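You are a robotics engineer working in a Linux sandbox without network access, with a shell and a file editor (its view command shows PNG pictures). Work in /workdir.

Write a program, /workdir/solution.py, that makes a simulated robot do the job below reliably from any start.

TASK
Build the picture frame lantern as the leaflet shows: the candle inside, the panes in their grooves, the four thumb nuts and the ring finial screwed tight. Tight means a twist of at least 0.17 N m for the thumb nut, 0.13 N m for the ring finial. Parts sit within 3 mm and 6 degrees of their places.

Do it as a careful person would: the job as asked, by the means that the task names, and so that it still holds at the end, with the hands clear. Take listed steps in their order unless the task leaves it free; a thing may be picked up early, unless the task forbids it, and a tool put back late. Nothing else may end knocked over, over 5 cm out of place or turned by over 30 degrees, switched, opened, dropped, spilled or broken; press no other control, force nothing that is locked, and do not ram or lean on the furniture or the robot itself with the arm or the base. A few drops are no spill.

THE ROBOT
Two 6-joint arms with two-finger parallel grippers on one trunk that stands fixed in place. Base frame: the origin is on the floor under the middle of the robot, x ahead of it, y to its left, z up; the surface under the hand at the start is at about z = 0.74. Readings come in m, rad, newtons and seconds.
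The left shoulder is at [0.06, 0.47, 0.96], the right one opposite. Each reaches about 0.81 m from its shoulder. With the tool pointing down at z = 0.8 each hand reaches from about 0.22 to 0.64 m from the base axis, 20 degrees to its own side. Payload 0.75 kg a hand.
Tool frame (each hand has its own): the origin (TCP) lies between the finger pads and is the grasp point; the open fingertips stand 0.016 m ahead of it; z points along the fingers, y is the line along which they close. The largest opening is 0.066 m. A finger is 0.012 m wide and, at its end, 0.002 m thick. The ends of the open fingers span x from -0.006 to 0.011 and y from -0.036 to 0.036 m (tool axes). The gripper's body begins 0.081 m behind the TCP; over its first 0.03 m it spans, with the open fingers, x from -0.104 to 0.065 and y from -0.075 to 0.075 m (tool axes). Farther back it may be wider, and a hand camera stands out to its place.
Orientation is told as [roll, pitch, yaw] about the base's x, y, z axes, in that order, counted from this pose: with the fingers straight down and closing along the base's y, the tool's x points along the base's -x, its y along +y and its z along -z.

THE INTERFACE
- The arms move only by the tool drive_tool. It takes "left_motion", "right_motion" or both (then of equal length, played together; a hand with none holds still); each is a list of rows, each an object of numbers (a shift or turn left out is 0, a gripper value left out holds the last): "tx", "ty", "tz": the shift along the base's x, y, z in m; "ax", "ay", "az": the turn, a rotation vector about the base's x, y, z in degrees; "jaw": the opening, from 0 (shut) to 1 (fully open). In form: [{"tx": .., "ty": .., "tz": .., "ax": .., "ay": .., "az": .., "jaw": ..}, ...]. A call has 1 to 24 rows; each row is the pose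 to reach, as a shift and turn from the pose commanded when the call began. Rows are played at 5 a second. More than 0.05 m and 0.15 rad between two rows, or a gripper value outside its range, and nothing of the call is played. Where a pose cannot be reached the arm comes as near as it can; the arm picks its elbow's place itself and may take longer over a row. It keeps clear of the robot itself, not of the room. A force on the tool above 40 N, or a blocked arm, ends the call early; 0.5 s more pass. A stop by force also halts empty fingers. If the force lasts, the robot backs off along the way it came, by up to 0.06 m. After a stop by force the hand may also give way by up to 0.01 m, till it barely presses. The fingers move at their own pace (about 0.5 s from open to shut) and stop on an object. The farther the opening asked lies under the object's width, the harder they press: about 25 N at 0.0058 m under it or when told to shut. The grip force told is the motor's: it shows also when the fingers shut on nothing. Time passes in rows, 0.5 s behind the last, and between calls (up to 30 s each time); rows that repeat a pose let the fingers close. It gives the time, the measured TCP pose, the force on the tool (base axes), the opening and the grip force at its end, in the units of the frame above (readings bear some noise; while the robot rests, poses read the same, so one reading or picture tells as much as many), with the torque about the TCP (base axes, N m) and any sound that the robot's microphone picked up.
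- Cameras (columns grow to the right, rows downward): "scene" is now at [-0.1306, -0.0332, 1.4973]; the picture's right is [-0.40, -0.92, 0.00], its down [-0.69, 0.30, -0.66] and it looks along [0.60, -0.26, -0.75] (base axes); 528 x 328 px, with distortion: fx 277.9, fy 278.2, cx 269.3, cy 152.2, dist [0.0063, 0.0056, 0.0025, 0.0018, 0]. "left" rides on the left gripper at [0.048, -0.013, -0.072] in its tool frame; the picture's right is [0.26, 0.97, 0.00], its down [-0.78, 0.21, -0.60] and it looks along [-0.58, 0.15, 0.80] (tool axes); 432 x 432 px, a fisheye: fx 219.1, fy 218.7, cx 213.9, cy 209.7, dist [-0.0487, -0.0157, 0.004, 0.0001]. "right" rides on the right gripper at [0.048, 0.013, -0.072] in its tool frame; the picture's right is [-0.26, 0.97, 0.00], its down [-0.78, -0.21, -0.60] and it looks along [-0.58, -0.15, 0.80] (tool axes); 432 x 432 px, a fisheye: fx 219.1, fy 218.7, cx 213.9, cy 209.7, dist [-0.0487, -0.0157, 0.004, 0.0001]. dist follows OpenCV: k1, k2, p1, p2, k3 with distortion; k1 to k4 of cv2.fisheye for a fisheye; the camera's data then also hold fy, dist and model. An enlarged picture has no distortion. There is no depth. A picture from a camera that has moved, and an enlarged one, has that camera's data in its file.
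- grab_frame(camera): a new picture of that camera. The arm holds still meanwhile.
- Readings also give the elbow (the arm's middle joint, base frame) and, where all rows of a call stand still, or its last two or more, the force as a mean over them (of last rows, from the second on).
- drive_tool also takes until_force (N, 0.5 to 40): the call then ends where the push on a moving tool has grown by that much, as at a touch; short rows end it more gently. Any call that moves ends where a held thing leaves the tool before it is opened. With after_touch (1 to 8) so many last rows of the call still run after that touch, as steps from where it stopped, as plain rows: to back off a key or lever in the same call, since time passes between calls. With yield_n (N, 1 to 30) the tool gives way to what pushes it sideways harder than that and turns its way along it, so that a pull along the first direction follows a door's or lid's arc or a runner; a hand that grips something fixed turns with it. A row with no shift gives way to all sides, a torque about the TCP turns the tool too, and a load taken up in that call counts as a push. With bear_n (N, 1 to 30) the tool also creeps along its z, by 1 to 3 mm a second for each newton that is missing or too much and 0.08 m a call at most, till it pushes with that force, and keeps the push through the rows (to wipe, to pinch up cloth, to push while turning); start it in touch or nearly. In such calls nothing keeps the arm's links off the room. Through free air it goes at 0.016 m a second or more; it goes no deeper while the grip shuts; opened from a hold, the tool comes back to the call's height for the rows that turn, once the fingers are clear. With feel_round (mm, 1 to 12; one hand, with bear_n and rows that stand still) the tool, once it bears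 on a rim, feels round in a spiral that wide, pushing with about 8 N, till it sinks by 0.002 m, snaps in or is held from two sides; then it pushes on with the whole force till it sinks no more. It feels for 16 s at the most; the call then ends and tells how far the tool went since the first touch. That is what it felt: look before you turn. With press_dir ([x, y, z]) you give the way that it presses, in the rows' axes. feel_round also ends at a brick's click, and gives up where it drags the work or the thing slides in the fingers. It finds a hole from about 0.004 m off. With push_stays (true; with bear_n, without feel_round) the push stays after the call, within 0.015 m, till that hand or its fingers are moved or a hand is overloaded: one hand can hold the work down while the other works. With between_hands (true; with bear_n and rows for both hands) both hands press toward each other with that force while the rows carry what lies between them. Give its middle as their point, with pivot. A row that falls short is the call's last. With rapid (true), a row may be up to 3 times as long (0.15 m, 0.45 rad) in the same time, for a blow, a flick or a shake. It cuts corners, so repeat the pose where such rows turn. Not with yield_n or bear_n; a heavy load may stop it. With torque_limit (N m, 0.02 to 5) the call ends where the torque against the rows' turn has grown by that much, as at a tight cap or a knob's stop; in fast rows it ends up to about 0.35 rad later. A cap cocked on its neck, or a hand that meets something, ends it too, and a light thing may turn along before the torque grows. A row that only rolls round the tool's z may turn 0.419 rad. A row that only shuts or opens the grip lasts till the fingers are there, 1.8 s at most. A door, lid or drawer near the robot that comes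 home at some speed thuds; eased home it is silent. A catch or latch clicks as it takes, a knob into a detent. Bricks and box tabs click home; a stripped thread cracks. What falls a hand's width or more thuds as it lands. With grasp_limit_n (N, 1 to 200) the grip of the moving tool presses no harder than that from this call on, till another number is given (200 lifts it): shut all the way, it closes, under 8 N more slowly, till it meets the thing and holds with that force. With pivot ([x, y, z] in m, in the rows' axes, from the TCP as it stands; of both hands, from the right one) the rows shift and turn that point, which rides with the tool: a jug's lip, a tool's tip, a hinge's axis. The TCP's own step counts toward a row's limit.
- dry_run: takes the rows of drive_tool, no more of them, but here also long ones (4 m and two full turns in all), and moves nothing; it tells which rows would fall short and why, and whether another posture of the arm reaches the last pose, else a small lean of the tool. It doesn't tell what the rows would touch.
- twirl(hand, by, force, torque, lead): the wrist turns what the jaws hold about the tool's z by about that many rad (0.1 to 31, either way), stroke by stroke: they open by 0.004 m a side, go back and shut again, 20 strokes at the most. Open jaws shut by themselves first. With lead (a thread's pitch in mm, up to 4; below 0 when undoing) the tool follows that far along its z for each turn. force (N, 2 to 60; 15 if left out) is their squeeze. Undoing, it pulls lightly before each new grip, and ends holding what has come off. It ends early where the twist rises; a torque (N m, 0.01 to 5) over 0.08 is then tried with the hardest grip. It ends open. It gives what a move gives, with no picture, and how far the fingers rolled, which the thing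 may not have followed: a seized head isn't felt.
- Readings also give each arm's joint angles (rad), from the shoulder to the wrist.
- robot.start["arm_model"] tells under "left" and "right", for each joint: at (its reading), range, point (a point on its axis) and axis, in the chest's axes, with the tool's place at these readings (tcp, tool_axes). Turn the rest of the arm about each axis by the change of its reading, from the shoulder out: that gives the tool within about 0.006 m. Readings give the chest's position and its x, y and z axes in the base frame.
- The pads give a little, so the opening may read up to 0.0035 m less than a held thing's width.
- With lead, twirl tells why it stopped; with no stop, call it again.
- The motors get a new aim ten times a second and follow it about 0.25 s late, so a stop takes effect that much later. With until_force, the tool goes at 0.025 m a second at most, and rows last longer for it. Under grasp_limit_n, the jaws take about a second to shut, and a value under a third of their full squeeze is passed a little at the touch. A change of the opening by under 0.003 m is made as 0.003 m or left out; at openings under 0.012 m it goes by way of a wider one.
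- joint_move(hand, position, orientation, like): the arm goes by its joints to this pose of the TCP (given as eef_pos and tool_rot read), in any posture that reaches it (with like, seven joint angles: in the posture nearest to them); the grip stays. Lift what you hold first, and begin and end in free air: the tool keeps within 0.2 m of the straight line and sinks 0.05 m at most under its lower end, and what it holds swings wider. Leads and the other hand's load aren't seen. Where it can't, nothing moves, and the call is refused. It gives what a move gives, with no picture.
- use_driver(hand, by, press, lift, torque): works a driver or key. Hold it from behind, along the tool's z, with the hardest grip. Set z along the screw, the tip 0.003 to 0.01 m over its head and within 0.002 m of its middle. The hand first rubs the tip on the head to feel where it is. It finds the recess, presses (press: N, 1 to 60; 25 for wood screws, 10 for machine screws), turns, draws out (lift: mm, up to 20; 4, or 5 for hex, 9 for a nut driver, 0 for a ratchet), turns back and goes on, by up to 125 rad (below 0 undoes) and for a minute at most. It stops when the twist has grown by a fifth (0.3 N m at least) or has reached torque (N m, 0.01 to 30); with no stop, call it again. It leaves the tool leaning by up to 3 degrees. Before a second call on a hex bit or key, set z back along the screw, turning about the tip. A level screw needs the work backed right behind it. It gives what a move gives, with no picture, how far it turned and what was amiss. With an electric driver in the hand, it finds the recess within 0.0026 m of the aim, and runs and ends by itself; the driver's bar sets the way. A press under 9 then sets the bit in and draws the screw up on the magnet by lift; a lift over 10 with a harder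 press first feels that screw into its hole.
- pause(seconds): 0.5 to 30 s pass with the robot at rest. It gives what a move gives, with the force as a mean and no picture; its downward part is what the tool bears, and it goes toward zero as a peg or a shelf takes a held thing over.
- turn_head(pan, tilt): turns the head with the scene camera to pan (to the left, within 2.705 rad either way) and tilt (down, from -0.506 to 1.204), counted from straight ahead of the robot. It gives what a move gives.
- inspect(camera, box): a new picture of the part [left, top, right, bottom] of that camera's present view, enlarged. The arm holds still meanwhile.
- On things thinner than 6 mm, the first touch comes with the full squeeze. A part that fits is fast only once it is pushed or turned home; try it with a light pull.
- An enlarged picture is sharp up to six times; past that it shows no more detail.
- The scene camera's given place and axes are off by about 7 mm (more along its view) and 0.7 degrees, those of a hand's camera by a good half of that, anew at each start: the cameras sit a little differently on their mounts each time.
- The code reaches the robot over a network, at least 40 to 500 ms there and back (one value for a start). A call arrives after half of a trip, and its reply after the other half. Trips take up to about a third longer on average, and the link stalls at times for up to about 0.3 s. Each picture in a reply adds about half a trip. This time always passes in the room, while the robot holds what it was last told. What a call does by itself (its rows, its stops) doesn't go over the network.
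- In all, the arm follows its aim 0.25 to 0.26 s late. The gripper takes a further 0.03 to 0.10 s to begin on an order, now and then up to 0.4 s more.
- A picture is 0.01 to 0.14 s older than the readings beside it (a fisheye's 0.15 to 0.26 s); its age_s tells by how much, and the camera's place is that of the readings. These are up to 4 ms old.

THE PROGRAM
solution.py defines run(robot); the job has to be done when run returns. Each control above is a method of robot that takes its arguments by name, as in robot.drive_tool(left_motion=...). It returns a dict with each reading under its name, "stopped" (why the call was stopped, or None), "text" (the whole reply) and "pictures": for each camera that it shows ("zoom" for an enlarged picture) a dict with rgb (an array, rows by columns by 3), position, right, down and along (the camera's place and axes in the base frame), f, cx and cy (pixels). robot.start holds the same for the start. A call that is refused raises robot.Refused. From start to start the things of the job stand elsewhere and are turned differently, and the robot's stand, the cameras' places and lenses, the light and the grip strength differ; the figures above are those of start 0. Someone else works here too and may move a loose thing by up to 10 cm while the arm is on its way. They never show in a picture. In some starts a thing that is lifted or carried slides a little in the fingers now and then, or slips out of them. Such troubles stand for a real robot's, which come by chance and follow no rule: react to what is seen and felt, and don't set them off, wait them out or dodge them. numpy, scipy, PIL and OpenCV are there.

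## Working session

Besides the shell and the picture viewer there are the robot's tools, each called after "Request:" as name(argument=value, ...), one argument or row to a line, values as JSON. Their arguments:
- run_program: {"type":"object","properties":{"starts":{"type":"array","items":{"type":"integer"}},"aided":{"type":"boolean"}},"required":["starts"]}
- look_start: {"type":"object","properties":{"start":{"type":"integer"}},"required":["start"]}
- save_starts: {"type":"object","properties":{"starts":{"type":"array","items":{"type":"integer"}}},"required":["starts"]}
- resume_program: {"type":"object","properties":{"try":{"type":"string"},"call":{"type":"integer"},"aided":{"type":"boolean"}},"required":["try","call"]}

Start 0 reads:
time_s: 0.0
left_eef_pos: [0.287, -0.0176, 0.9584]
left_tool_rot: [0.023, 0.01, -0.009]
left_ft_force: [0.0, 0.6, -1.2]
left_moment: [-0.02, 0.02, -0.02]
left_grip_width: 0.0659
left_finger_force: 0.0
left_joint angles: [1.134, 0.723, 0.0, 0.806, 0.0, 1.637, 1.126]
left_elbow: [0.1629, 0.2499, 1.1461]
right_eef_pos: [0.333, -0.3278, 1.0867]
right_tool_rot: [-0.007, 0.017, 0.003]
right_ft_force: [0.3, 0.2, -0.1]
right_moment: [-0.05, 0.02, 0.01]
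right_grip_width: 0.0659
right_finger_force: 0.0
right_joint angles: [0.48, -0.155, 0.0, 1.658, 0.002, 1.658, 0.476]
right_elbow: [0.071, -0.4641, 1.2662]
chest position: [-0.0, -0.0, 0.9599]
chest axes: [[1.0, 0.0, 0.0], [0.0, 1.0, 0.0], [0.0, 0.0, 1.0]]
head pan, tilt: [-0.41, 0.855]
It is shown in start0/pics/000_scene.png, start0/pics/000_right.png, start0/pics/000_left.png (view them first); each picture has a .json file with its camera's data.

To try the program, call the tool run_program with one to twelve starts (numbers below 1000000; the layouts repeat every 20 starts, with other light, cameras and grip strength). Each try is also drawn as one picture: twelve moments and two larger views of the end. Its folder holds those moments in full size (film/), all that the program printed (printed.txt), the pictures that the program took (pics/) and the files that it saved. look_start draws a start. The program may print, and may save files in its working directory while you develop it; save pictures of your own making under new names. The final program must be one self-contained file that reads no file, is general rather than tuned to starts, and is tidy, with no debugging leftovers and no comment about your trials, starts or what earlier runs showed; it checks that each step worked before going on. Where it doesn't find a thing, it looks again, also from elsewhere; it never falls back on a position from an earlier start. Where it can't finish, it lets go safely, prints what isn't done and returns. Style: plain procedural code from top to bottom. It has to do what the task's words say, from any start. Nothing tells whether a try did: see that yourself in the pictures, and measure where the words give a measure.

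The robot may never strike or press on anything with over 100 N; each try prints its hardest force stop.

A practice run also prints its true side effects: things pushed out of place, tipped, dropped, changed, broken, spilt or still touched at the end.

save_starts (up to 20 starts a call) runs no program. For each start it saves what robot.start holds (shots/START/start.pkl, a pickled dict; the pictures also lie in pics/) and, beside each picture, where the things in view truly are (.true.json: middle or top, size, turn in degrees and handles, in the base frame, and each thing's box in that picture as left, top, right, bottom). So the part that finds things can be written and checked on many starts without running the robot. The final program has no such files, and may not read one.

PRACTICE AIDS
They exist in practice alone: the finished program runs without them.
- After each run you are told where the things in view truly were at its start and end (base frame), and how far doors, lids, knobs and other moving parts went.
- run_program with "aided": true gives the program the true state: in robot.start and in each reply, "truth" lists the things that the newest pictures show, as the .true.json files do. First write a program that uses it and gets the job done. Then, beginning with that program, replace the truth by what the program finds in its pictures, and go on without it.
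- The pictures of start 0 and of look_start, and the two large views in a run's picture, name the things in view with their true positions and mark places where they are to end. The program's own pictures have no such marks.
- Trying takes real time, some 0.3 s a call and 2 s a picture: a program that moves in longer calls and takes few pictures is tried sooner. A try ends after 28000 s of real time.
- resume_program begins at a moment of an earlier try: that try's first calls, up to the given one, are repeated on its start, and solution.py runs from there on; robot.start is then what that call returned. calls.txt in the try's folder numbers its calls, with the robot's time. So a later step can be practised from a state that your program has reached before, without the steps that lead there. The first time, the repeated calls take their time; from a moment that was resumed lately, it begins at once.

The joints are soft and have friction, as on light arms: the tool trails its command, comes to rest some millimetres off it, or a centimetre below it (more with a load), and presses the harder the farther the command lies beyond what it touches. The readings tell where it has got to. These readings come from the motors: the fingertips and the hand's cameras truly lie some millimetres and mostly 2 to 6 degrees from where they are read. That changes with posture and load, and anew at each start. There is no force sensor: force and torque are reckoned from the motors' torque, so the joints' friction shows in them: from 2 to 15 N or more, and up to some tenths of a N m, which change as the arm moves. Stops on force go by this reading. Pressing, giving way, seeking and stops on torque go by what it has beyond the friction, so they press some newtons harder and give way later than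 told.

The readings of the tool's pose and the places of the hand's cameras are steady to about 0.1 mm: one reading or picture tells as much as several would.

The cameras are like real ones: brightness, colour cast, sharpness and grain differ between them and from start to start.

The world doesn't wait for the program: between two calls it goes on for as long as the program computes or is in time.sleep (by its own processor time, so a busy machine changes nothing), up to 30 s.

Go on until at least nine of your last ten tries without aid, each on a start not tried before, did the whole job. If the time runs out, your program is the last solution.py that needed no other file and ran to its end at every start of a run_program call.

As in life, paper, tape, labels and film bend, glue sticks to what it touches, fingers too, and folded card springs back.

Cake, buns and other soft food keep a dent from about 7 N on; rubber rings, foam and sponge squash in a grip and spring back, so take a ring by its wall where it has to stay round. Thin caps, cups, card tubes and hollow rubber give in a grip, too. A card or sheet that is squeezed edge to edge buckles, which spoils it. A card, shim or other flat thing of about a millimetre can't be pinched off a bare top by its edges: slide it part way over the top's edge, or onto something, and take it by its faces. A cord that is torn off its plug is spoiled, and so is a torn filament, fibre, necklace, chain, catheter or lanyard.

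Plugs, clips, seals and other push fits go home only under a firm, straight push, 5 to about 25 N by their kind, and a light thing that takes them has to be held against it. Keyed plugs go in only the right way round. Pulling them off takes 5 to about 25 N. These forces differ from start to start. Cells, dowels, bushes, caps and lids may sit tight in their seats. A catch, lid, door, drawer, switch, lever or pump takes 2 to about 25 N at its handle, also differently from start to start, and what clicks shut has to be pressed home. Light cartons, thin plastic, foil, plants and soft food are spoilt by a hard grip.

```bash
cd /workdir; ls -laR . | head -50; for f in start0/pics/*.json; do echo $f; cat $f; echo; done; nproc; free -g; python3 -c "import cv2, scipy, numpy; print(cv2.__version__, scipy.__version__, numpy.__version__)"
```

```text
.:
total 16
drwxr-xr-x  4 agent agent 4096 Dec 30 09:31 .
drwxr-xr-x 22 root  root  4096 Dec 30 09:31 ..
drwxr-xr-x  2 agent agent 4096 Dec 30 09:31 pics
drwxr-xr-x  3 agent agent 4096 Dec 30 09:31 start0

./pics:
total 8
drwxr-xr-x 2 agent agent 4096 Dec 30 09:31 .
drwxr-xr-x 4 agent agent 4096 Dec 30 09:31 ..

./start0:
total 12
drwxr-xr-x 3 agent agent 4096 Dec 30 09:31 .
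drwxr-xr-x 4 agent agent 4096 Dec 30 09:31 ..
drwxr-xr-x 2 agent agent 4096 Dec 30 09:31 pics

./start0/pics:
total 852
drwxr-xr-x 2 agent agent   4096 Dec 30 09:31 .
drwxr-xr-x 3 agent agent   4096 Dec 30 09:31 ..
-rw-r--r-- 1 agent agent    275 Jan  1  1970 000_left.json
-rw-r--r-- 1 agent agent 277702 Jan  1  1970 000_left.png
-rw-r--r-- 1 agent agent    276 Jan  1  1970 000_right.json
-rw-r--r-- 1 agent agent 286718 Jan  1  1970 000_right.png
-rw-r--r-- 1 agent agent    278 Jan  1  1970 000_scene.json
-rw-r--r-- 1 agent agent 286537 Jan  1  1970 000_scene.png
start0/pics/000_left.json
{"position": [0.2387, -0.0325, 1.0315], "right": [-0.2489, 0.9682, 0.0258], "down": [0.7832, 0.1855, 0.5936], "along": [0.5699, 0.1679, -0.8044], "f": 219.1, "cx": 213.9, "cy": 209.7, "fy": 218.7, "dist": [-0.0487, -0.0157, 0.004, 0.0001], "model": "fisheye", "age_s": 0.169}
start0/pics/000_right.json
{"position": [0.2854, -0.3137, 1.1601], "right": [0.252, 0.9676, -0.0101], "down": [0.7863, -0.1987, 0.5851], "along": [0.5642, -0.1555, -0.8109], "f": 219.1, "cx": 213.9, "cy": 209.7, "fy": 218.7, "dist": [-0.0487, -0.0157, 0.004, 0.0001], "model": "fisheye", "age_s": 0.245}
start0/pics/000_scene.json
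{"position": [-0.1306, -0.0332, 1.4973], "right": [-0.3984, -0.9172, 0.0], "down": [-0.6918, 0.3005, -0.6566], "along": [0.6022, -0.2616, -0.7543], "f": 277.9, "cx": 269.3, "cy": 152.2, "fy": 278.2, "dist": [0.0063, 0.0056, 0.0025, 0.0018, 0], "model": "radial", "age_s": 0.033}
2
               total        used        free      shared  buff/cache   available
Mem:               3           0           3           0           0           3
Swap:              0           0           0
4.12.0 1.16.1 2.3.5
```

View /workdir/start0/pics/000_scene.png

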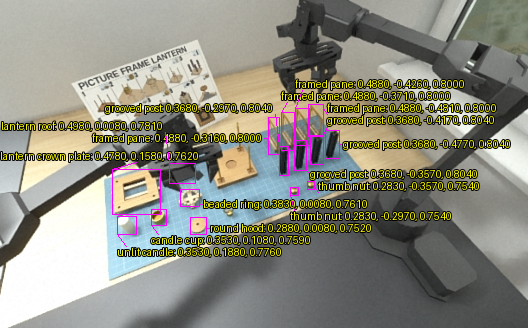

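View /workdir/start0/pics/000_right.png

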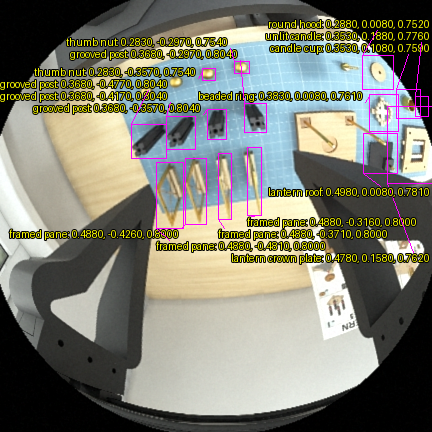

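View /workdir/start0/pics/000_left.png

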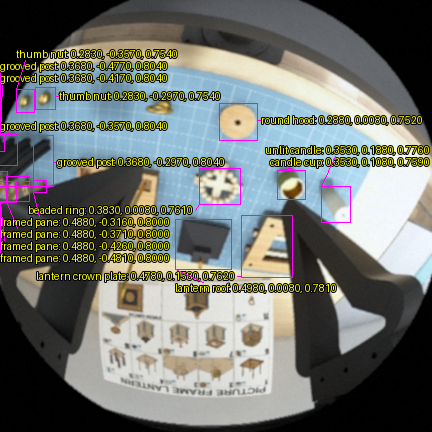

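Request:
save_starts(
  starts=[0,1,2,3,4,5,6,7,8,9,10,11,12,13,14,15,16,17,18,19],
)

```text
shots/0: start.pkl, pics/000_scene.true.json, pics/000_right.true.json, pics/000_left.true.json
shots/1: start.pkl, pics/000_scene.true.json, pics/000_right.true.json, pics/000_left.true.json
shots/2: start.pkl, pics/000_scene.true.json, pics/000_right.true.json, pics/000_left.true.json
shots/3: start.pkl, pics/000_scene.true.json, pics/000_right.true.json, pics/000_left.true.json
shots/4: start.pkl, pics/000_scene.true.json, pics/000_right.true.json, pics/000_left.true.json
shots/5: start.pkl, pics/000_scene.true.json, pics/000_right.true.json, pics/000_left.true.json
shots/6: start.pkl, pics/000_scene.true.json, pics/000_right.true.json, pics/000_left.true.json
shots/7: start.pkl, pics/000_scene.true.json, pics/000_right.true.json, pics/000_left.true.json
shots/8: start.pkl, pics/000_scene.true.json, pics/000_right.true.json, pics/000_left.true.json
shots/9: start.pkl, pics/000_scene.true.json, pics/000_right.true.json, pics/000_left.true.json
shots/10: start.pkl, pics/000_scene.true.json, pics/000_right.true.json, pics/000_left.true.json
shots/11: start.pkl, pics/000_scene.true.json, pics/000_right.true.json, pics/000_left.true.json
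shots/12: start.pkl, pics/000_scene.true.json, pics/000_right.true.json, pics/000_left.true.json
shots/13: start.pkl, pics/000_scene.true.json, pics/000_right.true.json, pics/000_left.true.json
shots/14: start.pkl, pics/000_scene.true.json, pics/000_right.true.json, pics/000_left.true.json
shots/15: start.pkl, pics/000_scene.true.json, pics/000_right.true.json, pics/000_left.true.json
shots/16: start.pkl, pics/000_scene.true.json, pics/000_right.true.json, pics/000_left.true.json
shots/17: start.pkl, pics/000_scene.true.json, pics/000_right.true.json, pics/000_left.true.json
shots/18: start.pkl, pics/000_scene.true.json, pics/000_right.true.json, pics/000_left.true.json
shots/19: start.pkl, pics/000_scene.true.json, pics/000_right.true.json, pics/000_left.true.json
```

Request:
look_start(
  start=1,
)

```text
time_s: 0.0
left_eef_pos: [0.3514, 0.0089, 0.9579]
left_tool_rot: [0.019, 0.014, -0.007]
left_ft_force: [-0.2, -0.1, -0.2]
left_moment: [0.0, 0.05, 0.0]
left_grip_width: 0.066
left_finger_force: 0.1
left_joint angles: [1.007, 0.768, 0.0, 0.724, 0.002, 1.674, 0.998]
left_elbow: [0.1939, 0.258, 1.134]
right_eef_pos: [0.328, -0.3338, 1.0262]
right_tool_rot: [-0.009, 0.016, 0.002]
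right_ft_force: [0.3, 0.5, -0.5]
right_moment: [-0.02, 0.01, 0.0]
right_grip_width: 0.066
right_finger_force: 0.1
right_joint angles: [0.469, -0.173, 0.0, 1.878, 0.0, 1.456, 0.468]
right_elbow: [0.0662, -0.467, 1.266]
chest position: [-0.0001, -0.0, 0.9601]
chest axes: [[1.0, 0.0, 0.0], [0.0, 1.0, 0.0], [0.0, 0.0, 1.0]]
head pan, tilt: [-0.248, 0.972]
pictures: runs/002_start1/pics/000_scene.png, runs/002_start1/pics/000_right.png, runs/002_start1/pics/000_left.png
```

```bash
cd /workdir; ls -R shots/0 runs | head -40; cat shots/0/pics/000_scene.true.json; echo; python3 -c "
import pickle
d=pickle.load(open('shots/0/start.pkl','rb'))
for k,v in d.items():
    if k=='pictures':
        for c,p in v.items(): print(c,{kk:(vv if kk!='rgb' else vv.shape) for kk,vv in p.items()})
    else: print(k,repr(v))
"
```

```text
runs:
002_start1

runs/002_start1:
pics

runs/002_start1/pics:
000_left.json
000_left.png
000_right.json
000_right.png
000_scene.json
000_scene.png

shots/0:
pics
start.pkl

shots/0/pics:
000_left.json
000_left.png
000_left.true.json
000_right.json
000_right.png
000_right.true.json
000_scene.json
000_scene.png
000_scene.true.json
{"time_s": 0.0, "things": [{"name": "candle cup", "centre": [0.353, 0.108, 0.759], "size": [0.036, 0.036, 0.026], "yaw": -90.0, "tilt": 0, "foot_top_z": [0.746, 0.772], "box": [151, 209, 166, 225]}, {"name": "beaded ring", "centre": [0.383, 0.008, 0.761], "size": [0.059, 0.059, 0.01], "yaw": -90.0, "tilt": 0, "foot_top_z": [0.756, 0.766], "box": [180, 189, 199, 206]}, {"name": "unlit candle", "centre": [0.353, 0.188, 0.776], "size": [0.028, 0.028, 0.06], "yaw": -90.0, "tilt": 0, "foot_top_z": [0.746, 0.806], "box": [117, 216, 136, 234]}, {"name": "grooved post", "centre": [0.368, -0.297, 0.804], "size": [0.02, 0.02, 0.116], "yaw": -90.0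, "tilt": 0, "foot_top_z": [0.746, 0.862], "box": [279, 146, 288, 175]}, {"name": "framed pane", "centre": [0.488, -0.316, 0.8], "size": [0.087, 0.003, 0.108], "yaw": 0.0, "tilt": 1, "foot_top_z": [0.746, 0.854], "box": [268, 117, 279, 154]}, {"name": "grooved post", "centre": [0.368, -0.357, 0.804], "size": [0.02, 0.02, 0.116], "yaw": -90.0, "tilt": 0, "foot_top_z": [0.746, 0.862], "box": [294, 140, 306, 170]}, {"name": "framed pane", "centre": [0.488, -0.371, 0.8], "size": [0.087, 0.003, 0.108], "yaw": 0.0, "tilt": 1, "foot_top_z": [0.746, 0.854], "box": [281, 112, 294, 150]}, {"name": "grooved post", "centre": [0.368, -0.417, 0.804], "size": [0.02, 0.02, 0.116], "yaw": -90.0, "tilt": 0, "foot_top_z": [0.746, 0.862], "box": [310, 135, 323, 164]}, {"name": "framed pane", "centre": [0.488, -0.426, 0.8], "size": [0.087, 0.003, 0.108], "yaw": 0.0, "tilt": 1, "foot_top_z": [0.746, 0.854], "box": [295, 108, 309, 145]}, {"name": "grooved post", "centre": [0.368, -0.477, 0.804], "size": [0.02, 0.02, 0.116], "yaw": -90.0, "tilt": 0, "foot_top_z": [0.746, 0.862], "box": [325, 130, 339, 158]}, {"name": "framed pane", "centre": [0.488, -0.481, 0.8], "size": [0.087, 0.003, 0.108], "yaw": 0.0, "tilt": 1, "foot_top_z": [0.746, 0.854], "box": [308, 104, 323, 136]}, {"name": "lantern crown plate", "centre": [0.478, 0.158, 0.762], "size": [0.128, 0.128, 0.008], "yaw": -90.0, "tilt": 0, "foot_top_z": [0.758, 0.766], "box": [112, 169, 160, 214]}, {"name": "lantern roof", "centre": [0.498, 0.008, 0.781], "size": [0.08, 0.08, 0.07], "yaw": -90.0, "tilt": 0, "foot_top_z": [0.746, 0.816], "box": [169, 163, 195, 183]}, {"name": "round hood", "centre": [0.288, 0.008, 0.752], "size": [0.046, 0.046, 0.012], "yaw": -90.0, "tilt": 0, "foot_top_z": [0.746, 0.758], "box": [190, 217, 206, 234]}, {"name":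 "thumb nut", "centre": [0.283, -0.297, 0.754], "size": [0.022, 0.022, 0.017], "yaw": -90.0, "tilt": 0, "foot_top_z": [0.746, 0.763], "box": [290, 187, 298, 195]}, {"name": "thumb nut", "centre": [0.283, -0.357, 0.754], "size": [0.022, 0.022, 0.017], "yaw": -90.0, "tilt": 0, "foot_top_z": [0.746, 0.763], "box": [307, 181, 314, 189]}]}
stopped None
text 'time_s: 0.0\nleft_eef_pos: [0.287, -0.0176, 0.9584]\nleft_tool_rot: [0.023, 0.01, -0.009]\nleft_ft_force: [0.0, 0.6, -1.2]\nleft_moment: [-0.02, 0.02, -0.02]\nleft_grip_width: 0.0659\nleft_finger_force: 0.0\nleft_joint angles: [1.134, 0.723, 0.0, 0.806, 0.0, 1.637, 1.126]\nleft_elbow: [0.1629, 0.2499, 1.1461]\nright_eef_pos: [0.333, -0.3278, 1.0867]\nright_tool_rot: [-0.007, 0.017, 0.003]\nright_ft_force: [0.3, 0.2, -0.1]\nright_moment: [-0.05, 0.02, 0.01]\nright_grip_width: 0.0659\nright_finger_force: 0.0\nright_joint angles: [0.48, -0.155, 0.0, 1.658, 0.002, 1.658, 0.476]\nright_elbow: [0.071, -0.4641, 1.2662]\nchest position: [-0.0, -0.0, 0.9599]\nchest axes: [[1.0, 0.0, 0.0], [0.0, 1.0, 0.0], [0.0, 0.0, 1.0]]\nhead pan, tilt: [-0.41, 0.855]'
time_s 0.0
left_eef_pos [0.287, -0.0176, 0.9584]
left_tool_rot [0.023, 0.01, -0.009]
left_ft_force [0.0, 0.6, -1.2]
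left_moment [-0.02, 0.02, -0.02]
left_grip_width 0.0659
left_finger_force 0.0
left_joint angles [1.134, 0.723, 0.0, 0.806, 0.0, 1.637, 1.126]
left_elbow [0.1629, 0.2499, 1.1461]
right_eef_pos [0.333, -0.3278, 1.0867]
right_tool_rot [-0.007, 0.017, 0.003]
right_ft_force [0.3, 0.2, -0.1]
right_moment [-0.05, 0.02, 0.01]
right_grip_width 0.0659
right_finger_force 0.0
right_joint angles [0.48, -0.155, 0.0, 1.658, 0.002, 1.658, 0.476]
right_elbow [0.071, -0.4641, 1.2662]
chest position [-0.0, -0.0, 0.9599]
chest axes [[1.0, 0.0, 0.0], [0.0, 1.0, 0.0], [0.0, 0.0, 1.0]]
head pan, tilt [-0.41, 0.855]
scene {'position': array([-0.1306, -0.0332,  1.4973]), 'right': array([-0.3984, -0.9172,  0.    ]), 'down': array([-0.6918,  0.3005, -0.6566]), 'along': array([ 0.6022, -0.2616, -0.7543]), 'f': 277.9, 'cx': 269.3, 'cy': 152.2, 'fy': 278.2, 'dist': array([0.0063, 0.0056, 0.0025, 0.0018, 0.    ]), 'model': 'radial', 'age_s': 0.033, 'rgb': (328, 528, 3)}
right {'position': array([ 0.2854, -0.3137,  1.1601]), 'right': array([ 0.252 ,  0.9676, -0.0101]), 'down': array([ 0.7863, -0.1987,  0.5851]), 'along': array([ 0.5642, -0.1555, -0.8109]), 'f': 219.1, 'cx': 213.9, 'cy': 209.7, 'fy': 218.7, 'dist': array([-0.0487, -0.0157,  0.004 ,  0.0001]), 'model': 'fisheye', 'age_s': 0.245, 'rgb': (432, 432, 3)}
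left {'position': array([ 0.2387, -0.0325,  1.0315]), 'right': array([-0.2489,  0.9682,  0.0258]), 'down': array([0.7832, 0.1855, 0.5936]), 'along': array([ 0.5699,  0.1679, -0.8044]), 'f': 219.1, 'cx': 213.9, 'cy': 209.7, 'fy': 218.7, 'dist': array([-0.0487, -0.0157,  0.004 ,  0.0001]), 'model': 'fisheye', 'age_s': 0.169, 'rgb': (432, 432, 3)}
arm_model {'left': {'at': [1.13481, 0.72274, 0.0, 0.80652, 0.00052, 1.63729, 1.12609], 'range': [[-3.05433, 3.05433], [-1.81514, 1.22173], [0.0, 0.0], [0.03491, 3.10669], [-3.05433, 3.05433], [-1.8326, 2.19911], [-3.05433, 3.05433]], 'point': [[0.06, 0.47, -0.0481], [0.06, 0.47, 0.0], [0.06, 0.47, 0.0], [0.1627, 0.2496, 0.1856], [0.247, 0.0685, 0.1939], [0.2892, -0.0221, 0.198], [0.2881, -0.0197, 0.0933]], 'axis': [[0.0, 0.0, -1.0], [0.9065, 0.4223, 0.0], [0.0, 0.0, 0.0], [0.9065, 0.4223, 0.0], [-0.4219, 0.9057, -0.0415], [0.9065, 0.4223, -0.0006], [0.0111, -0.0224, 0.9997]], 'slides': [False, False, False, False, False, False, False], 'tcp': [0.2871, -0.0176, -0.0016], 'tool_axes': [[-0.9999, 0.008, 0.0105], [0.0082, 0.9997, 0.0223], [-0.0103, 0.0224, -0.9997]]}, 'right': {'at': [0.47979, -0.15621, 0.0, 1.65806, 0.00105, 1.65876, 0.4756], 'range': [[-3.05433, 3.05433], [-1.81514, 1.22173], [0.0, 0.0], [0.03491, 3.10669], [-3.05433, 3.05433], [-1.8326, 2.19911], [-3.05433, 3.05433]], 'point': [[0.06, -0.47, -0.048], [0.06, -0.47, 0.0], [0.06, -0.47, 0.0], [0.0708, -0.4644, 0.3056], [0.2478, -0.3723, 0.3194], [0.3363, -0.3262, 0.3263], [0.3344, -0.327, 0.2215]], 'axis': [[0.0, 0.0, 1.0], [-0.4617, 0.8871, 0.0], [0.0, 0.0, 0.0], [-0.4617, 0.8871, 0.0], [0.885, 0.4606, 0.0688], [-0.4617, 0.887, 0.0011], [-0.0175, -0.0079, -0.9998]], 'slides': [False, False, False, False, False, False, False], 'tcp': [0.3329, -0.3278, 0.1265], 'tool_axes':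 [[-0.9999, -0.0034, 0.0167], [-0.0035, 1.0, -0.0078], [-0.0167, -0.0079, -0.9998]]}}
```

View /workdir/runs/002_start1/pics/000_scene.png

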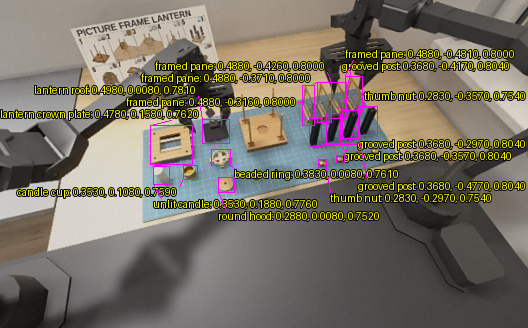

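```bash
cd /workdir; python3 -c "
import json,pickle
for s in range(20):
    th={}
    for c in ['scene','right','left']:
        for t in json.load(open(f'shots/{s}/pics/000_{c}.true.json'))['things']:
            th[(t['name'],tuple(t['centre']))]=t
    d=pickle.load(open(f'shots/{s}/start.pkl','rb'))
    print('START',s,d['left_eef_pos'],d['right_eef_pos'],d['chest position'],d['head pan, tilt'], d['pictures']['scene']['position'])
    for k in sorted(th):
        t=th[k]
        print('   ',t['name'],t['centre'],t['size'],t['yaw'],t['tilt'],{kk:v for kk,v in t.items() if kk not in('name','centre','size','yaw','tilt','box')})
" > /tmp/all.txt; grep START /tmp/all.txt; head -120 /tmp/all.txt
```

```text
START 0 [0.287, -0.0176, 0.9584] [0.333, -0.3278, 1.0867] [-0.0, -0.0, 0.9599] [-0.41, 0.855] [-0.1306 -0.0332  1.4973]
START 1 [0.3514, 0.0089, 0.9579] [0.328, -0.3338, 1.0262] [-0.0001, -0.0, 0.9601] [-0.248, 0.972] [-0.1334 -0.0187  1.488 ]
START 2 [0.3515, -0.0047, 0.9577] [0.3813, -0.4266, 1.0293] [0.0, -0.0, 0.96] [-0.059, 0.784] [-0.1199 -0.0052  1.5034]
START 3 [0.3521, 0.0073, 0.9585] [0.3753, -0.3611, 1.033] [-0.0001, -0.0001, 0.9601] [-0.009, 0.935] [-1.2870e-01 -7.0000e-04  1.4908e+00]
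START 4 [0.2853, -0.0361, 0.9578] [0.2868, -0.3813, 1.0535] [0.0001, 0.0, 0.9597] [-0.274, 0.909] [-0.13   -0.0217  1.4929]
START 5 [0.286, -0.034, 0.9579] [0.3942, -0.4174, 1.0465] [-0.0, 0.0001, 0.9601] [-0.342, 0.904] [-0.1313 -0.027   1.4933]
START 6 [0.287, -0.0213, 0.9975] [0.3775, -0.4204, 1.0104] [-0.0, 0.0001, 0.9601] [-0.363, 1.023] [-0.1392 -0.0258  1.4842]
START 7 [0.3522, 0.0, 0.9583] [0.3664, -0.4343, 1.0144] [-0.0, 0.0002, 0.96] [-0.278, 0.778] [-0.1229 -0.024   1.5039]
START 8 [0.3518, -0.0114, 0.9582] [0.3939, -0.38, 0.9943] [-0.0, 0.0001, 0.9601] [-0.375, 0.84] [-0.1288 -0.0308  1.4985]
START 9 [0.2884, 0.0065, 1.04] [0.3159, -0.3854, 0.9872] [0.0, -0.0001, 0.9602] [-0.094, 0.99] [-0.1326 -0.007   1.4867]
START 10 [0.2865, -0.0242, 0.9586] [0.3129, -0.3202, 1.0708] [-0.0001, -0.0001, 0.9599] [-0.25, 0.916] [-0.1298 -0.0197  1.4923]
START 11 [0.2865, -0.0306, 0.9884] [0.3122, -0.3778, 1.0219] [-0.0, 0.0001, 0.9602] [0.012, 0.922] [-1.277e-01  9.000e-04  1.492e+00]
START 12 [0.3522, 0.0028, 0.9798] [0.2845, -0.3805, 1.0116] [0.0, -0.0, 0.9598] [-0.054, 1.072] [-0.1382 -0.0037  1.4807]
START 13 [0.3517, -0.0113, 0.9578] [0.295, -0.3459, 1.0487] [-0.0002, 0.0002, 0.9599] [-0.229, 1.033] [-0.1371 -0.0163  1.4834]
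START 14 [0.3511, -0.0177, 0.9569] [0.3122, -0.3206, 1.0879] [0.0, -0.0001, 0.9601] [-0.284, 0.82] [-0.1252 -0.024   1.5002]
START 15 [0.3522, -0.0025, 0.9584] [0.3917, -0.3768, 1.0395] [0.0002, 0.0001, 0.96] [-0.408, 1.063] [-0.1432 -0.0276  1.4813]
START 16 [0.3517, 0.007, 0.9586] [0.3717, -0.416, 1.0051] [0.0001, 0.0001, 0.9599] [0.007, 0.977] [-1.3150e-01  5.0000e-04  1.4876e+00]
START 17 [0.2861, -0.0279, 0.958] [0.3693, -0.465, 1.0479] [0.0001, 0.0, 0.9598] [-0.354, 0.84] [-0.128  -0.0292  1.4987]
START 18 [0.3516, 0.0163, 0.9587] [0.3328, -0.3084, 1.027] [0.0, 0.0001, 0.9598] [0.061, 0.93] [-0.1284  0.0049  1.4912]
START 19 [0.3518, 0.0223, 0.9588] [0.3707, -0.4361, 1.0508] [0.0, 0.0, 0.9601] [-0.113, 0.939] [-0.1294 -0.0088  1.4905]
START 0 [0.287, -0.0176, 0.9584] [0.333, -0.3278, 1.0867] [-0.0, -0.0, 0.9599] [-0.41, 0.855] [-0.1306 -0.0332  1.4973]
    beaded ring [0.383, 0.008, 0.761] [0.059, 0.059, 0.01] -90.0 0 {'foot_top_z': [0.756, 0.766]}
    candle cup [0.353, 0.108, 0.759] [0.036, 0.036, 0.026] -90.0 0 {'foot_top_z': [0.746, 0.772]}
    framed pane [0.488, -0.481, 0.8] [0.087, 0.003, 0.108] 0.0 1 {'foot_top_z': [0.746, 0.854]}
    framed pane [0.488, -0.426, 0.8] [0.087, 0.003, 0.108] 0.0 1 {'foot_top_z': [0.746, 0.854]}
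    framed pane [0.488, -0.371, 0.8] [0.087, 0.003, 0.108] 0.0 1 {'foot_top_z': [0.746, 0.854]}
    framed pane [0.488, -0.316, 0.8] [0.087, 0.003, 0.108] 0.0 1 {'foot_top_z': [0.746, 0.854]}
    grooved post [0.368, -0.477, 0.804] [0.02, 0.02, 0.116] -90.0 0 {'foot_top_z': [0.746, 0.862]}
    grooved post [0.368, -0.417, 0.804] [0.02, 0.02, 0.116] -90.0 0 {'foot_top_z': [0.746, 0.862]}
    grooved post [0.368, -0.357, 0.804] [0.02, 0.02, 0.116] -90.0 0 {'foot_top_z': [0.746, 0.862]}
    grooved post [0.368, -0.297, 0.804] [0.02, 0.02, 0.116] -90.0 0 {'foot_top_z': [0.746, 0.862]}
    lantern crown plate [0.478, 0.158, 0.762] [0.128, 0.128, 0.008] -90.0 0 {'foot_top_z': [0.758, 0.766]}
    lantern roof [0.498, 0.008, 0.781] [0.08, 0.08, 0.07] -90.0 0 {'foot_top_z': [0.746, 0.816]}
    round hood [0.288, 0.008, 0.752] [0.046, 0.046, 0.012] -90.0 0 {'foot_top_z': [0.746, 0.758]}
    thumb nut [0.283, -0.357, 0.754] [0.022, 0.022, 0.017] -90.0 0 {'foot_top_z': [0.746, 0.763]}
    thumb nut [0.283, -0.297, 0.754] [0.022, 0.022, 0.017] -90.0 0 {'foot_top_z': [0.746, 0.763]}
    unlit candle [0.353, 0.188, 0.776] [0.028, 0.028, 0.06] -90.0 0 {'foot_top_z': [0.746, 0.806]}
START 1 [0.3514, 0.0089, 0.9579] [0.328, -0.3338, 1.0262] [-0.0001, -0.0, 0.9601] [-0.248, 0.972] [-0.1334 -0.0187  1.488 ]
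    beaded ring [0.383, 0.008, 0.761] [0.059, 0.059, 0.01] -90.0 0 {'foot_top_z': [0.756, 0.766]}
    candle cup [0.353, 0.108, 0.759] [0.036, 0.036, 0.026] -90.0 0 {'foot_top_z': [0.746, 0.772]}
    framed pane [0.488, -0.481, 0.8] [0.087, 0.003, 0.108] 0.0 1 {'foot_top_z': [0.746, 0.854]}
    framed pane [0.488, -0.426, 0.8] [0.087, 0.003, 0.108] 0.0 1 {'foot_top_z': [0.746, 0.854]}
    framed pane [0.488, -0.371, 0.8] [0.087, 0.003, 0.108] 0.0 1 {'foot_top_z': [0.746, 0.854]}
    framed pane [0.488, -0.316, 0.8] [0.087, 0.003, 0.108] 0.0 1 {'foot_top_z': [0.746, 0.854]}
    grooved post [0.368, -0.477, 0.804] [0.02, 0.02, 0.116] -90.0 0 {'foot_top_z': [0.746, 0.862]}
    grooved post [0.368, -0.417, 0.804] [0.02, 0.02, 0.116] -90.0 0 {'foot_top_z': [0.746, 0.862]}
    grooved post [0.368, -0.357, 0.804] [0.02, 0.02, 0.116] -90.0 0 {'foot_top_z': [0.746, 0.862]}
    grooved post [0.368, -0.297, 0.804] [0.02, 0.02, 0.116] -90.0 0 {'foot_top_z': [0.746, 0.862]}
    lantern crown plate [0.478, 0.158, 0.762] [0.128, 0.128, 0.008] -90.0 0 {'foot_top_z': [0.758, 0.766]}
    lantern roof [0.498, 0.008, 0.781] [0.08, 0.08, 0.07] -90.0 0 {'foot_top_z': [0.746, 0.816]}
    round hood [0.288, 0.008, 0.752] [0.046, 0.046, 0.012] -90.0 0 {'foot_top_z': [0.746, 0.758]}
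    thumb nut [0.283, -0.357, 0.754] [0.022, 0.022, 0.017] -90.0 0 {'foot_top_z': [0.746, 0.763]}
    thumb nut [0.283, -0.297, 0.754] [0.022, 0.022, 0.017] -90.0 0 {'foot_top_z': [0.746, 0.763]}
    unlit candle [0.353, 0.188, 0.776] [0.028, 0.028, 0.06] -90.0 0 {'foot_top_z': [0.746, 0.806]}
START 2 [0.3515, -0.0047, 0.9577] [0.3813, -0.4266, 1.0293] [0.0, -0.0, 0.96] [-0.059, 0.784] [-0.1199 -0.0052  1.5034]
    beaded ring [0.383, 0.008, 0.761] [0.059, 0.059, 0.01] -90.0 0 {'foot_top_z': [0.756, 0.766]}
    candle cup [0.353, 0.108, 0.759] [0.036, 0.036, 0.026] -90.0 0 {'foot_top_z': [0.746, 0.772]}
    framed pane [0.488, -0.481, 0.8] [0.087, 0.003, 0.108] 0.0 1 {'foot_top_z': [0.746, 0.854]}
    framed pane [0.488, -0.426, 0.8] [0.087, 0.003, 0.108] 0.0 1 {'foot_top_z': [0.746, 0.854]}
    framed pane [0.488, -0.371, 0.8] [0.087, 0.003, 0.108] 0.0 1 {'foot_top_z': [0.746, 0.854]}
    framed pane [0.488, -0.316, 0.8] [0.087, 0.003, 0.108] 0.0 1 {'foot_top_z': [0.746, 0.854]}
    grooved post [0.368, -0.477, 0.804] [0.02, 0.02, 0.116] -90.0 0 {'foot_top_z': [0.746, 0.862]}
    grooved post [0.368, -0.417, 0.804] [0.02, 0.02, 0.116] -90.0 0 {'foot_top_z': [0.746, 0.862]}
    grooved post [0.368, -0.357, 0.804] [0.02, 0.02, 0.116] -90.0 0 {'foot_top_z': [0.746, 0.862]}
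    grooved post [0.368, -0.297, 0.804] [0.02, 0.02, 0.116] -90.0 0 {'foot_top_z': [0.746, 0.862]}
    lantern crown plate [0.478, 0.158, 0.762] [0.128, 0.128, 0.008] -90.0 0 {'foot_top_z': [0.758, 0.766]}
    lantern roof [0.498, 0.008, 0.781] [0.08, 0.08, 0.07] -90.0 0 {'foot_top_z': [0.746, 0.816]}
    round hood [0.288, 0.008, 0.752] [0.046, 0.046, 0.012] -90.0 0 {'foot_top_z': [0.746, 0.758]}
    thumb nut [0.283, -0.357, 0.754] [0.022, 0.022, 0.017] -90.0 0 {'foot_top_z': [0.746, 0.763]}
    thumb nut [0.283, -0.297, 0.754] [0.022, 0.022, 0.017] -90.0 0 {'foot_top_z': [0.746, 0.763]}
    unlit candle [0.353, 0.188, 0.776] [0.028, 0.028, 0.06] -90.0 0 {'foot_top_z': [0.746, 0.806]}
START 3 [0.3521, 0.0073, 0.9585] [0.3753, -0.3611, 1.033] [-0.0001, -0.0001, 0.9601] [-0.009, 0.935] [-1.2870e-01 -7.0000e-04  1.4908e+00]
    beaded ring [0.383, 0.008, 0.761] [0.059, 0.059, 0.01] -90.0 0 {'foot_top_z': [0.756, 0.766]}
    candle cup [0.353, 0.108, 0.759] [0.036, 0.036, 0.026] -90.0 0 {'foot_top_z': [0.746, 0.772]}
    framed pane [0.488, -0.481, 0.8] [0.087, 0.003, 0.108] 0.0 1 {'foot_top_z': [0.746, 0.854]}
    framed pane [0.488, -0.426, 0.8] [0.087, 0.003, 0.108] 0.0 1 {'foot_top_z': [0.746, 0.854]}
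    framed pane [0.488, -0.371, 0.8] [0.087, 0.003, 0.108] 0.0 1 {'foot_top_z': [0.746, 0.854]}
    framed pane [0.488, -0.316, 0.8] [0.087, 0.003, 0.108] 0.0 1 {'foot_top_z': [0.746, 0.854]}
    grooved post [0.368, -0.477, 0.804] [0.02, 0.02, 0.116] -90.0 0 {'foot_top_z': [0.746, 0.862]}
    grooved post [0.368, -0.417, 0.804] [0.02, 0.02, 0.116] -90.0 0 {'foot_top_z': [0.746, 0.862]}
    grooved post [0.368, -0.357, 0.804] [0.02, 0.02, 0.116] -90.0 0 {'foot_top_z': [0.746, 0.862]}
    grooved post [0.368, -0.297, 0.804] [0.02, 0.02, 0.116] -90.0 0 {'foot_top_z': [0.746, 0.862]}
    lantern crown plate [0.478, 0.158, 0.762] [0.128, 0.128, 0.008] -90.0 0 {'foot_top_z': [0.758, 0.766]}
    lantern roof [0.498, 0.008, 0.781] [0.08, 0.08, 0.07] -90.0 0 {'foot_top_z': [0.746, 0.816]}
    round hood [0.288, 0.008, 0.752] [0.046, 0.046, 0.012] -90.0 0 {'foot_top_z': [0.746, 0.758]}
    thumb nut [0.283, -0.357, 0.754] [0.022, 0.022, 0.017] -90.0 0 {'foot_top_z': [0.746, 0.763]}
    thumb nut [0.283, -0.297, 0.754] [0.022, 0.022, 0.017] -90.0 0 {'foot_top_z': [0.746, 0.763]}
    unlit candle [0.353, 0.188, 0.776] [0.028, 0.028, 0.06] -90.0 0 {'foot_top_z': [0.746, 0.806]}
START 4 [0.2853, -0.0361, 0.9578] [0.2868, -0.3813, 1.0535] [0.0001, 0.0, 0.9597] [-0.274, 0.909] [-0.13   -0.0217  1.4929]
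    beaded ring [0.383, 0.008, 0.761] [0.059, 0.059, 0.01] -90.0 0 {'foot_top_z': [0.756, 0.766]}
    candle cup [0.353, 0.108, 0.759] [0.036, 0.036, 0.026] -90.0 0 {'foot_top_z': [0.746, 0.772]}
    framed pane [0.488, -0.481, 0.8] [0.087, 0.003, 0.108] 0.0 1 {'foot_top_z': [0.746, 0.854]}
    framed pane [0.488, -0.426, 0.8] [0.087, 0.003, 0.108] 0.0 1 {'foot_top_z': [0.746, 0.854]}
    framed pane [0.488, -0.371, 0.8] [0.087, 0.003, 0.108] 0.0 1 {'foot_top_z': [0.746, 0.854]}
    framed pane [0.488, -0.316, 0.8] [0.087, 0.003, 0.108] 0.0 1 {'foot_top_z': [0.746, 0.854]}
    grooved post [0.368, -0.477, 0.804] [0.02, 0.02, 0.116] -90.0 0 {'foot_top_z': [0.746, 0.862]}
    grooved post [0.368, -0.417, 0.804] [0.02, 0.02, 0.116] -90.0 0 {'foot_top_z': [0.746, 0.862]}
    grooved post [0.368, -0.357, 0.804] [0.02, 0.02, 0.116] -90.0 0 {'foot_top_z': [0.746, 0.862]}
    grooved post [0.368, -0.297, 0.804] [0.02, 0.02, 0.116] -90.0 0 {'foot_top_z': [0.746, 0.862]}
    lantern crown plate [0.478, 0.158, 0.762] [0.128, 0.128, 0.008] -90.0 0 {'foot_top_z': [0.758, 0.766]}
    lantern roof [0.498, 0.008, 0.781] [0.08, 0.08, 0.07] -90.0 0 {'foot_top_z': [0.746, 0.816]}
    round hood [0.288, 0.008, 0.752] [0.046, 0.046, 0.012] -90.0 0 {'foot_top_z': [0.746, 0.758]}
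    thumb nut [0.283, -0.357, 0.754] [0.022, 0.022, 0.017] -90.0 0 {'foot_top_z': [0.746, 0.763]}
    thumb nut [0.283, -0.297, 0.754] [0.022, 0.022, 0.017] -90.0 0 {'foot_top_z': [0.746, 0.763]}
    unlit candle [0.353, 0.188, 0.776] [0.028, 0.028, 0.06] -90.0 0 {'foot_top_z': [0.746, 0.806]}
START 5 [0.286, -0.034, 0.9579] [0.3942, -0.4174, 1.0465] [-0.0, 0.0001, 0.9601] [-0.342, 0.904] [-0.1313 -0.027   1.4933]
    beaded ring [0.383, 0.008, 0.761] [0.059, 0.059, 0.01] -90.0 0 {'foot_top_z': [0.756, 0.766]}
    candle cup [0.353, 0.108, 0.759] [0.036, 0.036, 0.026] -90.0 0 {'foot_top_z': [0.746, 0.772]}
    framed pane [0.488, -0.481, 0.8] [0.087, 0.003, 0.108] 0.0 1 {'foot_top_z': [0.746, 0.854]}
    framed pane [0.488, -0.426, 0.8] [0.087, 0.003, 0.108] 0.0 1 {'foot_top_z': [0.746, 0.854]}
    framed pane [0.488, -0.371, 0.8] [0.087, 0.003, 0.108] 0.0 1 {'foot_top_z': [0.746, 0.854]}
    framed pane [0.488, -0.316, 0.8] [0.087, 0.003, 0.108] 0.0 1 {'foot_top_z': [0.746, 0.854]}
    grooved post [0.368, -0.477, 0.804] [0.02, 0.02, 0.116] -90.0 0 {'foot_top_z': [0.746, 0.862]}
    grooved post [0.368, -0.417, 0.804] [0.02, 0.02, 0.116] -90.0 0 {'foot_top_z': [0.746, 0.862]}
    grooved post [0.368, -0.357, 0.804] [0.02, 0.02, 0.116] -90.0 0 {'foot_top_z': [0.746, 0.862]}
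    grooved post [0.368, -0.297, 0.804] [0.02, 0.02, 0.116] -90.0 0 {'foot_top_z': [0.746, 0.862]}
    lantern crown plate [0.478, 0.158, 0.762] [0.128, 0.128, 0.008] -90.0 0 {'foot_top_z': [0.758, 0.766]}
    lantern roof [0.498, 0.008, 0.781] [0.08, 0.08, 0.07] -90.0 0 {'foot_top_z': [0.746, 0.816]}
    round hood [0.288, 0.008, 0.752] [0.046, 0.046, 0.012] -90.0 0 {'foot_top_z': [0.746, 0.758]}
    thumb nut [0.283, -0.357, 0.754] [0.022, 0.022, 0.017] -90.0 0 {'foot_top_z': [0.746, 0.763]}
    thumb nut [0.283, -0.297, 0.754] [0.022, 0.022, 0.017] -90.0 0 {'foot_top_z': [0.746, 0.763]}
    unlit candle [0.353, 0.188, 0.776] [0.028, 0.028, 0.06] -90.0 0 {'foot_top_z': [0.746, 0.806]}
START 6 [0.287, -0.0213, 0.9975] [0.3775, -0.4204, 1.0104] [-0.0, 0.0001, 0.9601] [-0.363, 1.023] [-0.1392 -0.0258  1.4842]
    beaded ring [0.383, 0.008, 0.761] [0.059, 0.059, 0.01] -90.0 0 {'foot_top_z': [0.756, 0.766]}
    candle cup [0.353, 0.108, 0.759] [0.036, 0.036, 0.026] -90.0 0 {'foot_top_z': [0.746, 0.772]}
    framed pane [0.488, -0.481, 0.8] [0.087, 0.003, 0.108] 0.0 1 {'foot_top_z': [0.746, 0.854]}
    framed pane [0.488, -0.426, 0.8] [0.087, 0.003, 0.108] 0.0 1 {'foot_top_z': [0.746, 0.854]}
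    framed pane [0.488, -0.371, 0.8] [0.087, 0.003, 0.108] 0.0 1 {'foot_top_z': [0.746, 0.854]}
    framed pane [0.488, -0.316, 0.8] [0.087, 0.003, 0.108] 0.0 1 {'foot_top_z': [0.746, 0.854]}
    grooved post [0.368, -0.477, 0.804] [0.02, 0.02, 0.116] -90.0 0 {'foot_top_z': [0.746, 0.862]}
    grooved post [0.368, -0.417, 0.804] [0.02, 0.02, 0.116] -90.0 0 {'foot_top_z': [0.746, 0.862]}
    grooved post [0.368, -0.357, 0.804] [0.02, 0.02, 0.116] -90.0 0 {'foot_top_z': [0.746, 0.862]}
    grooved post [0.368, -0.297, 0.804] [0.02, 0.02, 0.116] -90.0 0 {'foot_top_z': [0.746, 0.862]}
    lantern crown plate [0.478, 0.158, 0.762] [0.128, 0.128, 0.008] -90.0 0 {'foot_top_z': [0.758, 0.766]}
    lantern roof [0.498, 0.008, 0.781] [0.08, 0.08, 0.07] -90.0 0 {'foot_top_z': [0.746, 0.816]}
    round hood [0.288, 0.008, 0.752] [0.046, 0.046, 0.012] -90.0 0 {'foot_top_z': [0.746, 0.758]}
    thumb nut [0.283, -0.357, 0.754] [0.022, 0.022, 0.017] -90.0 0 {'foot_top_z': [0.746, 0.763]}
    thumb nut [0.283, -0.297, 0.754] [0.022, 0.022, 0.017] -90.0 0 {'foot_top_z': [0.746, 0.763]}
    unlit candle [0.353, 0.188, 0.776] [0.028, 0.028, 0.06] -90.0 0 {'foot_top_z': [0.746, 0.806]}
START 7 [0.3522, 0.0, 0.9583] [0.3664, -0.4343, 1.0144] [-0.0, 0.0002, 0.96] [-0.278, 0.778] [-0.1229 -0.024   1.5039]
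```

```bash
cd /workdir; python3 -c "
from PIL import Image
W=Image.new('RGB',(528*3,328*4))
for s in range(12):
    W.paste(Image.open(f'shots/{s}/pics/000_scene.png'),((s%3)*528,(s//3)*328))
W.save('/tmp/m.png')
"
```

```text
(no output)
```

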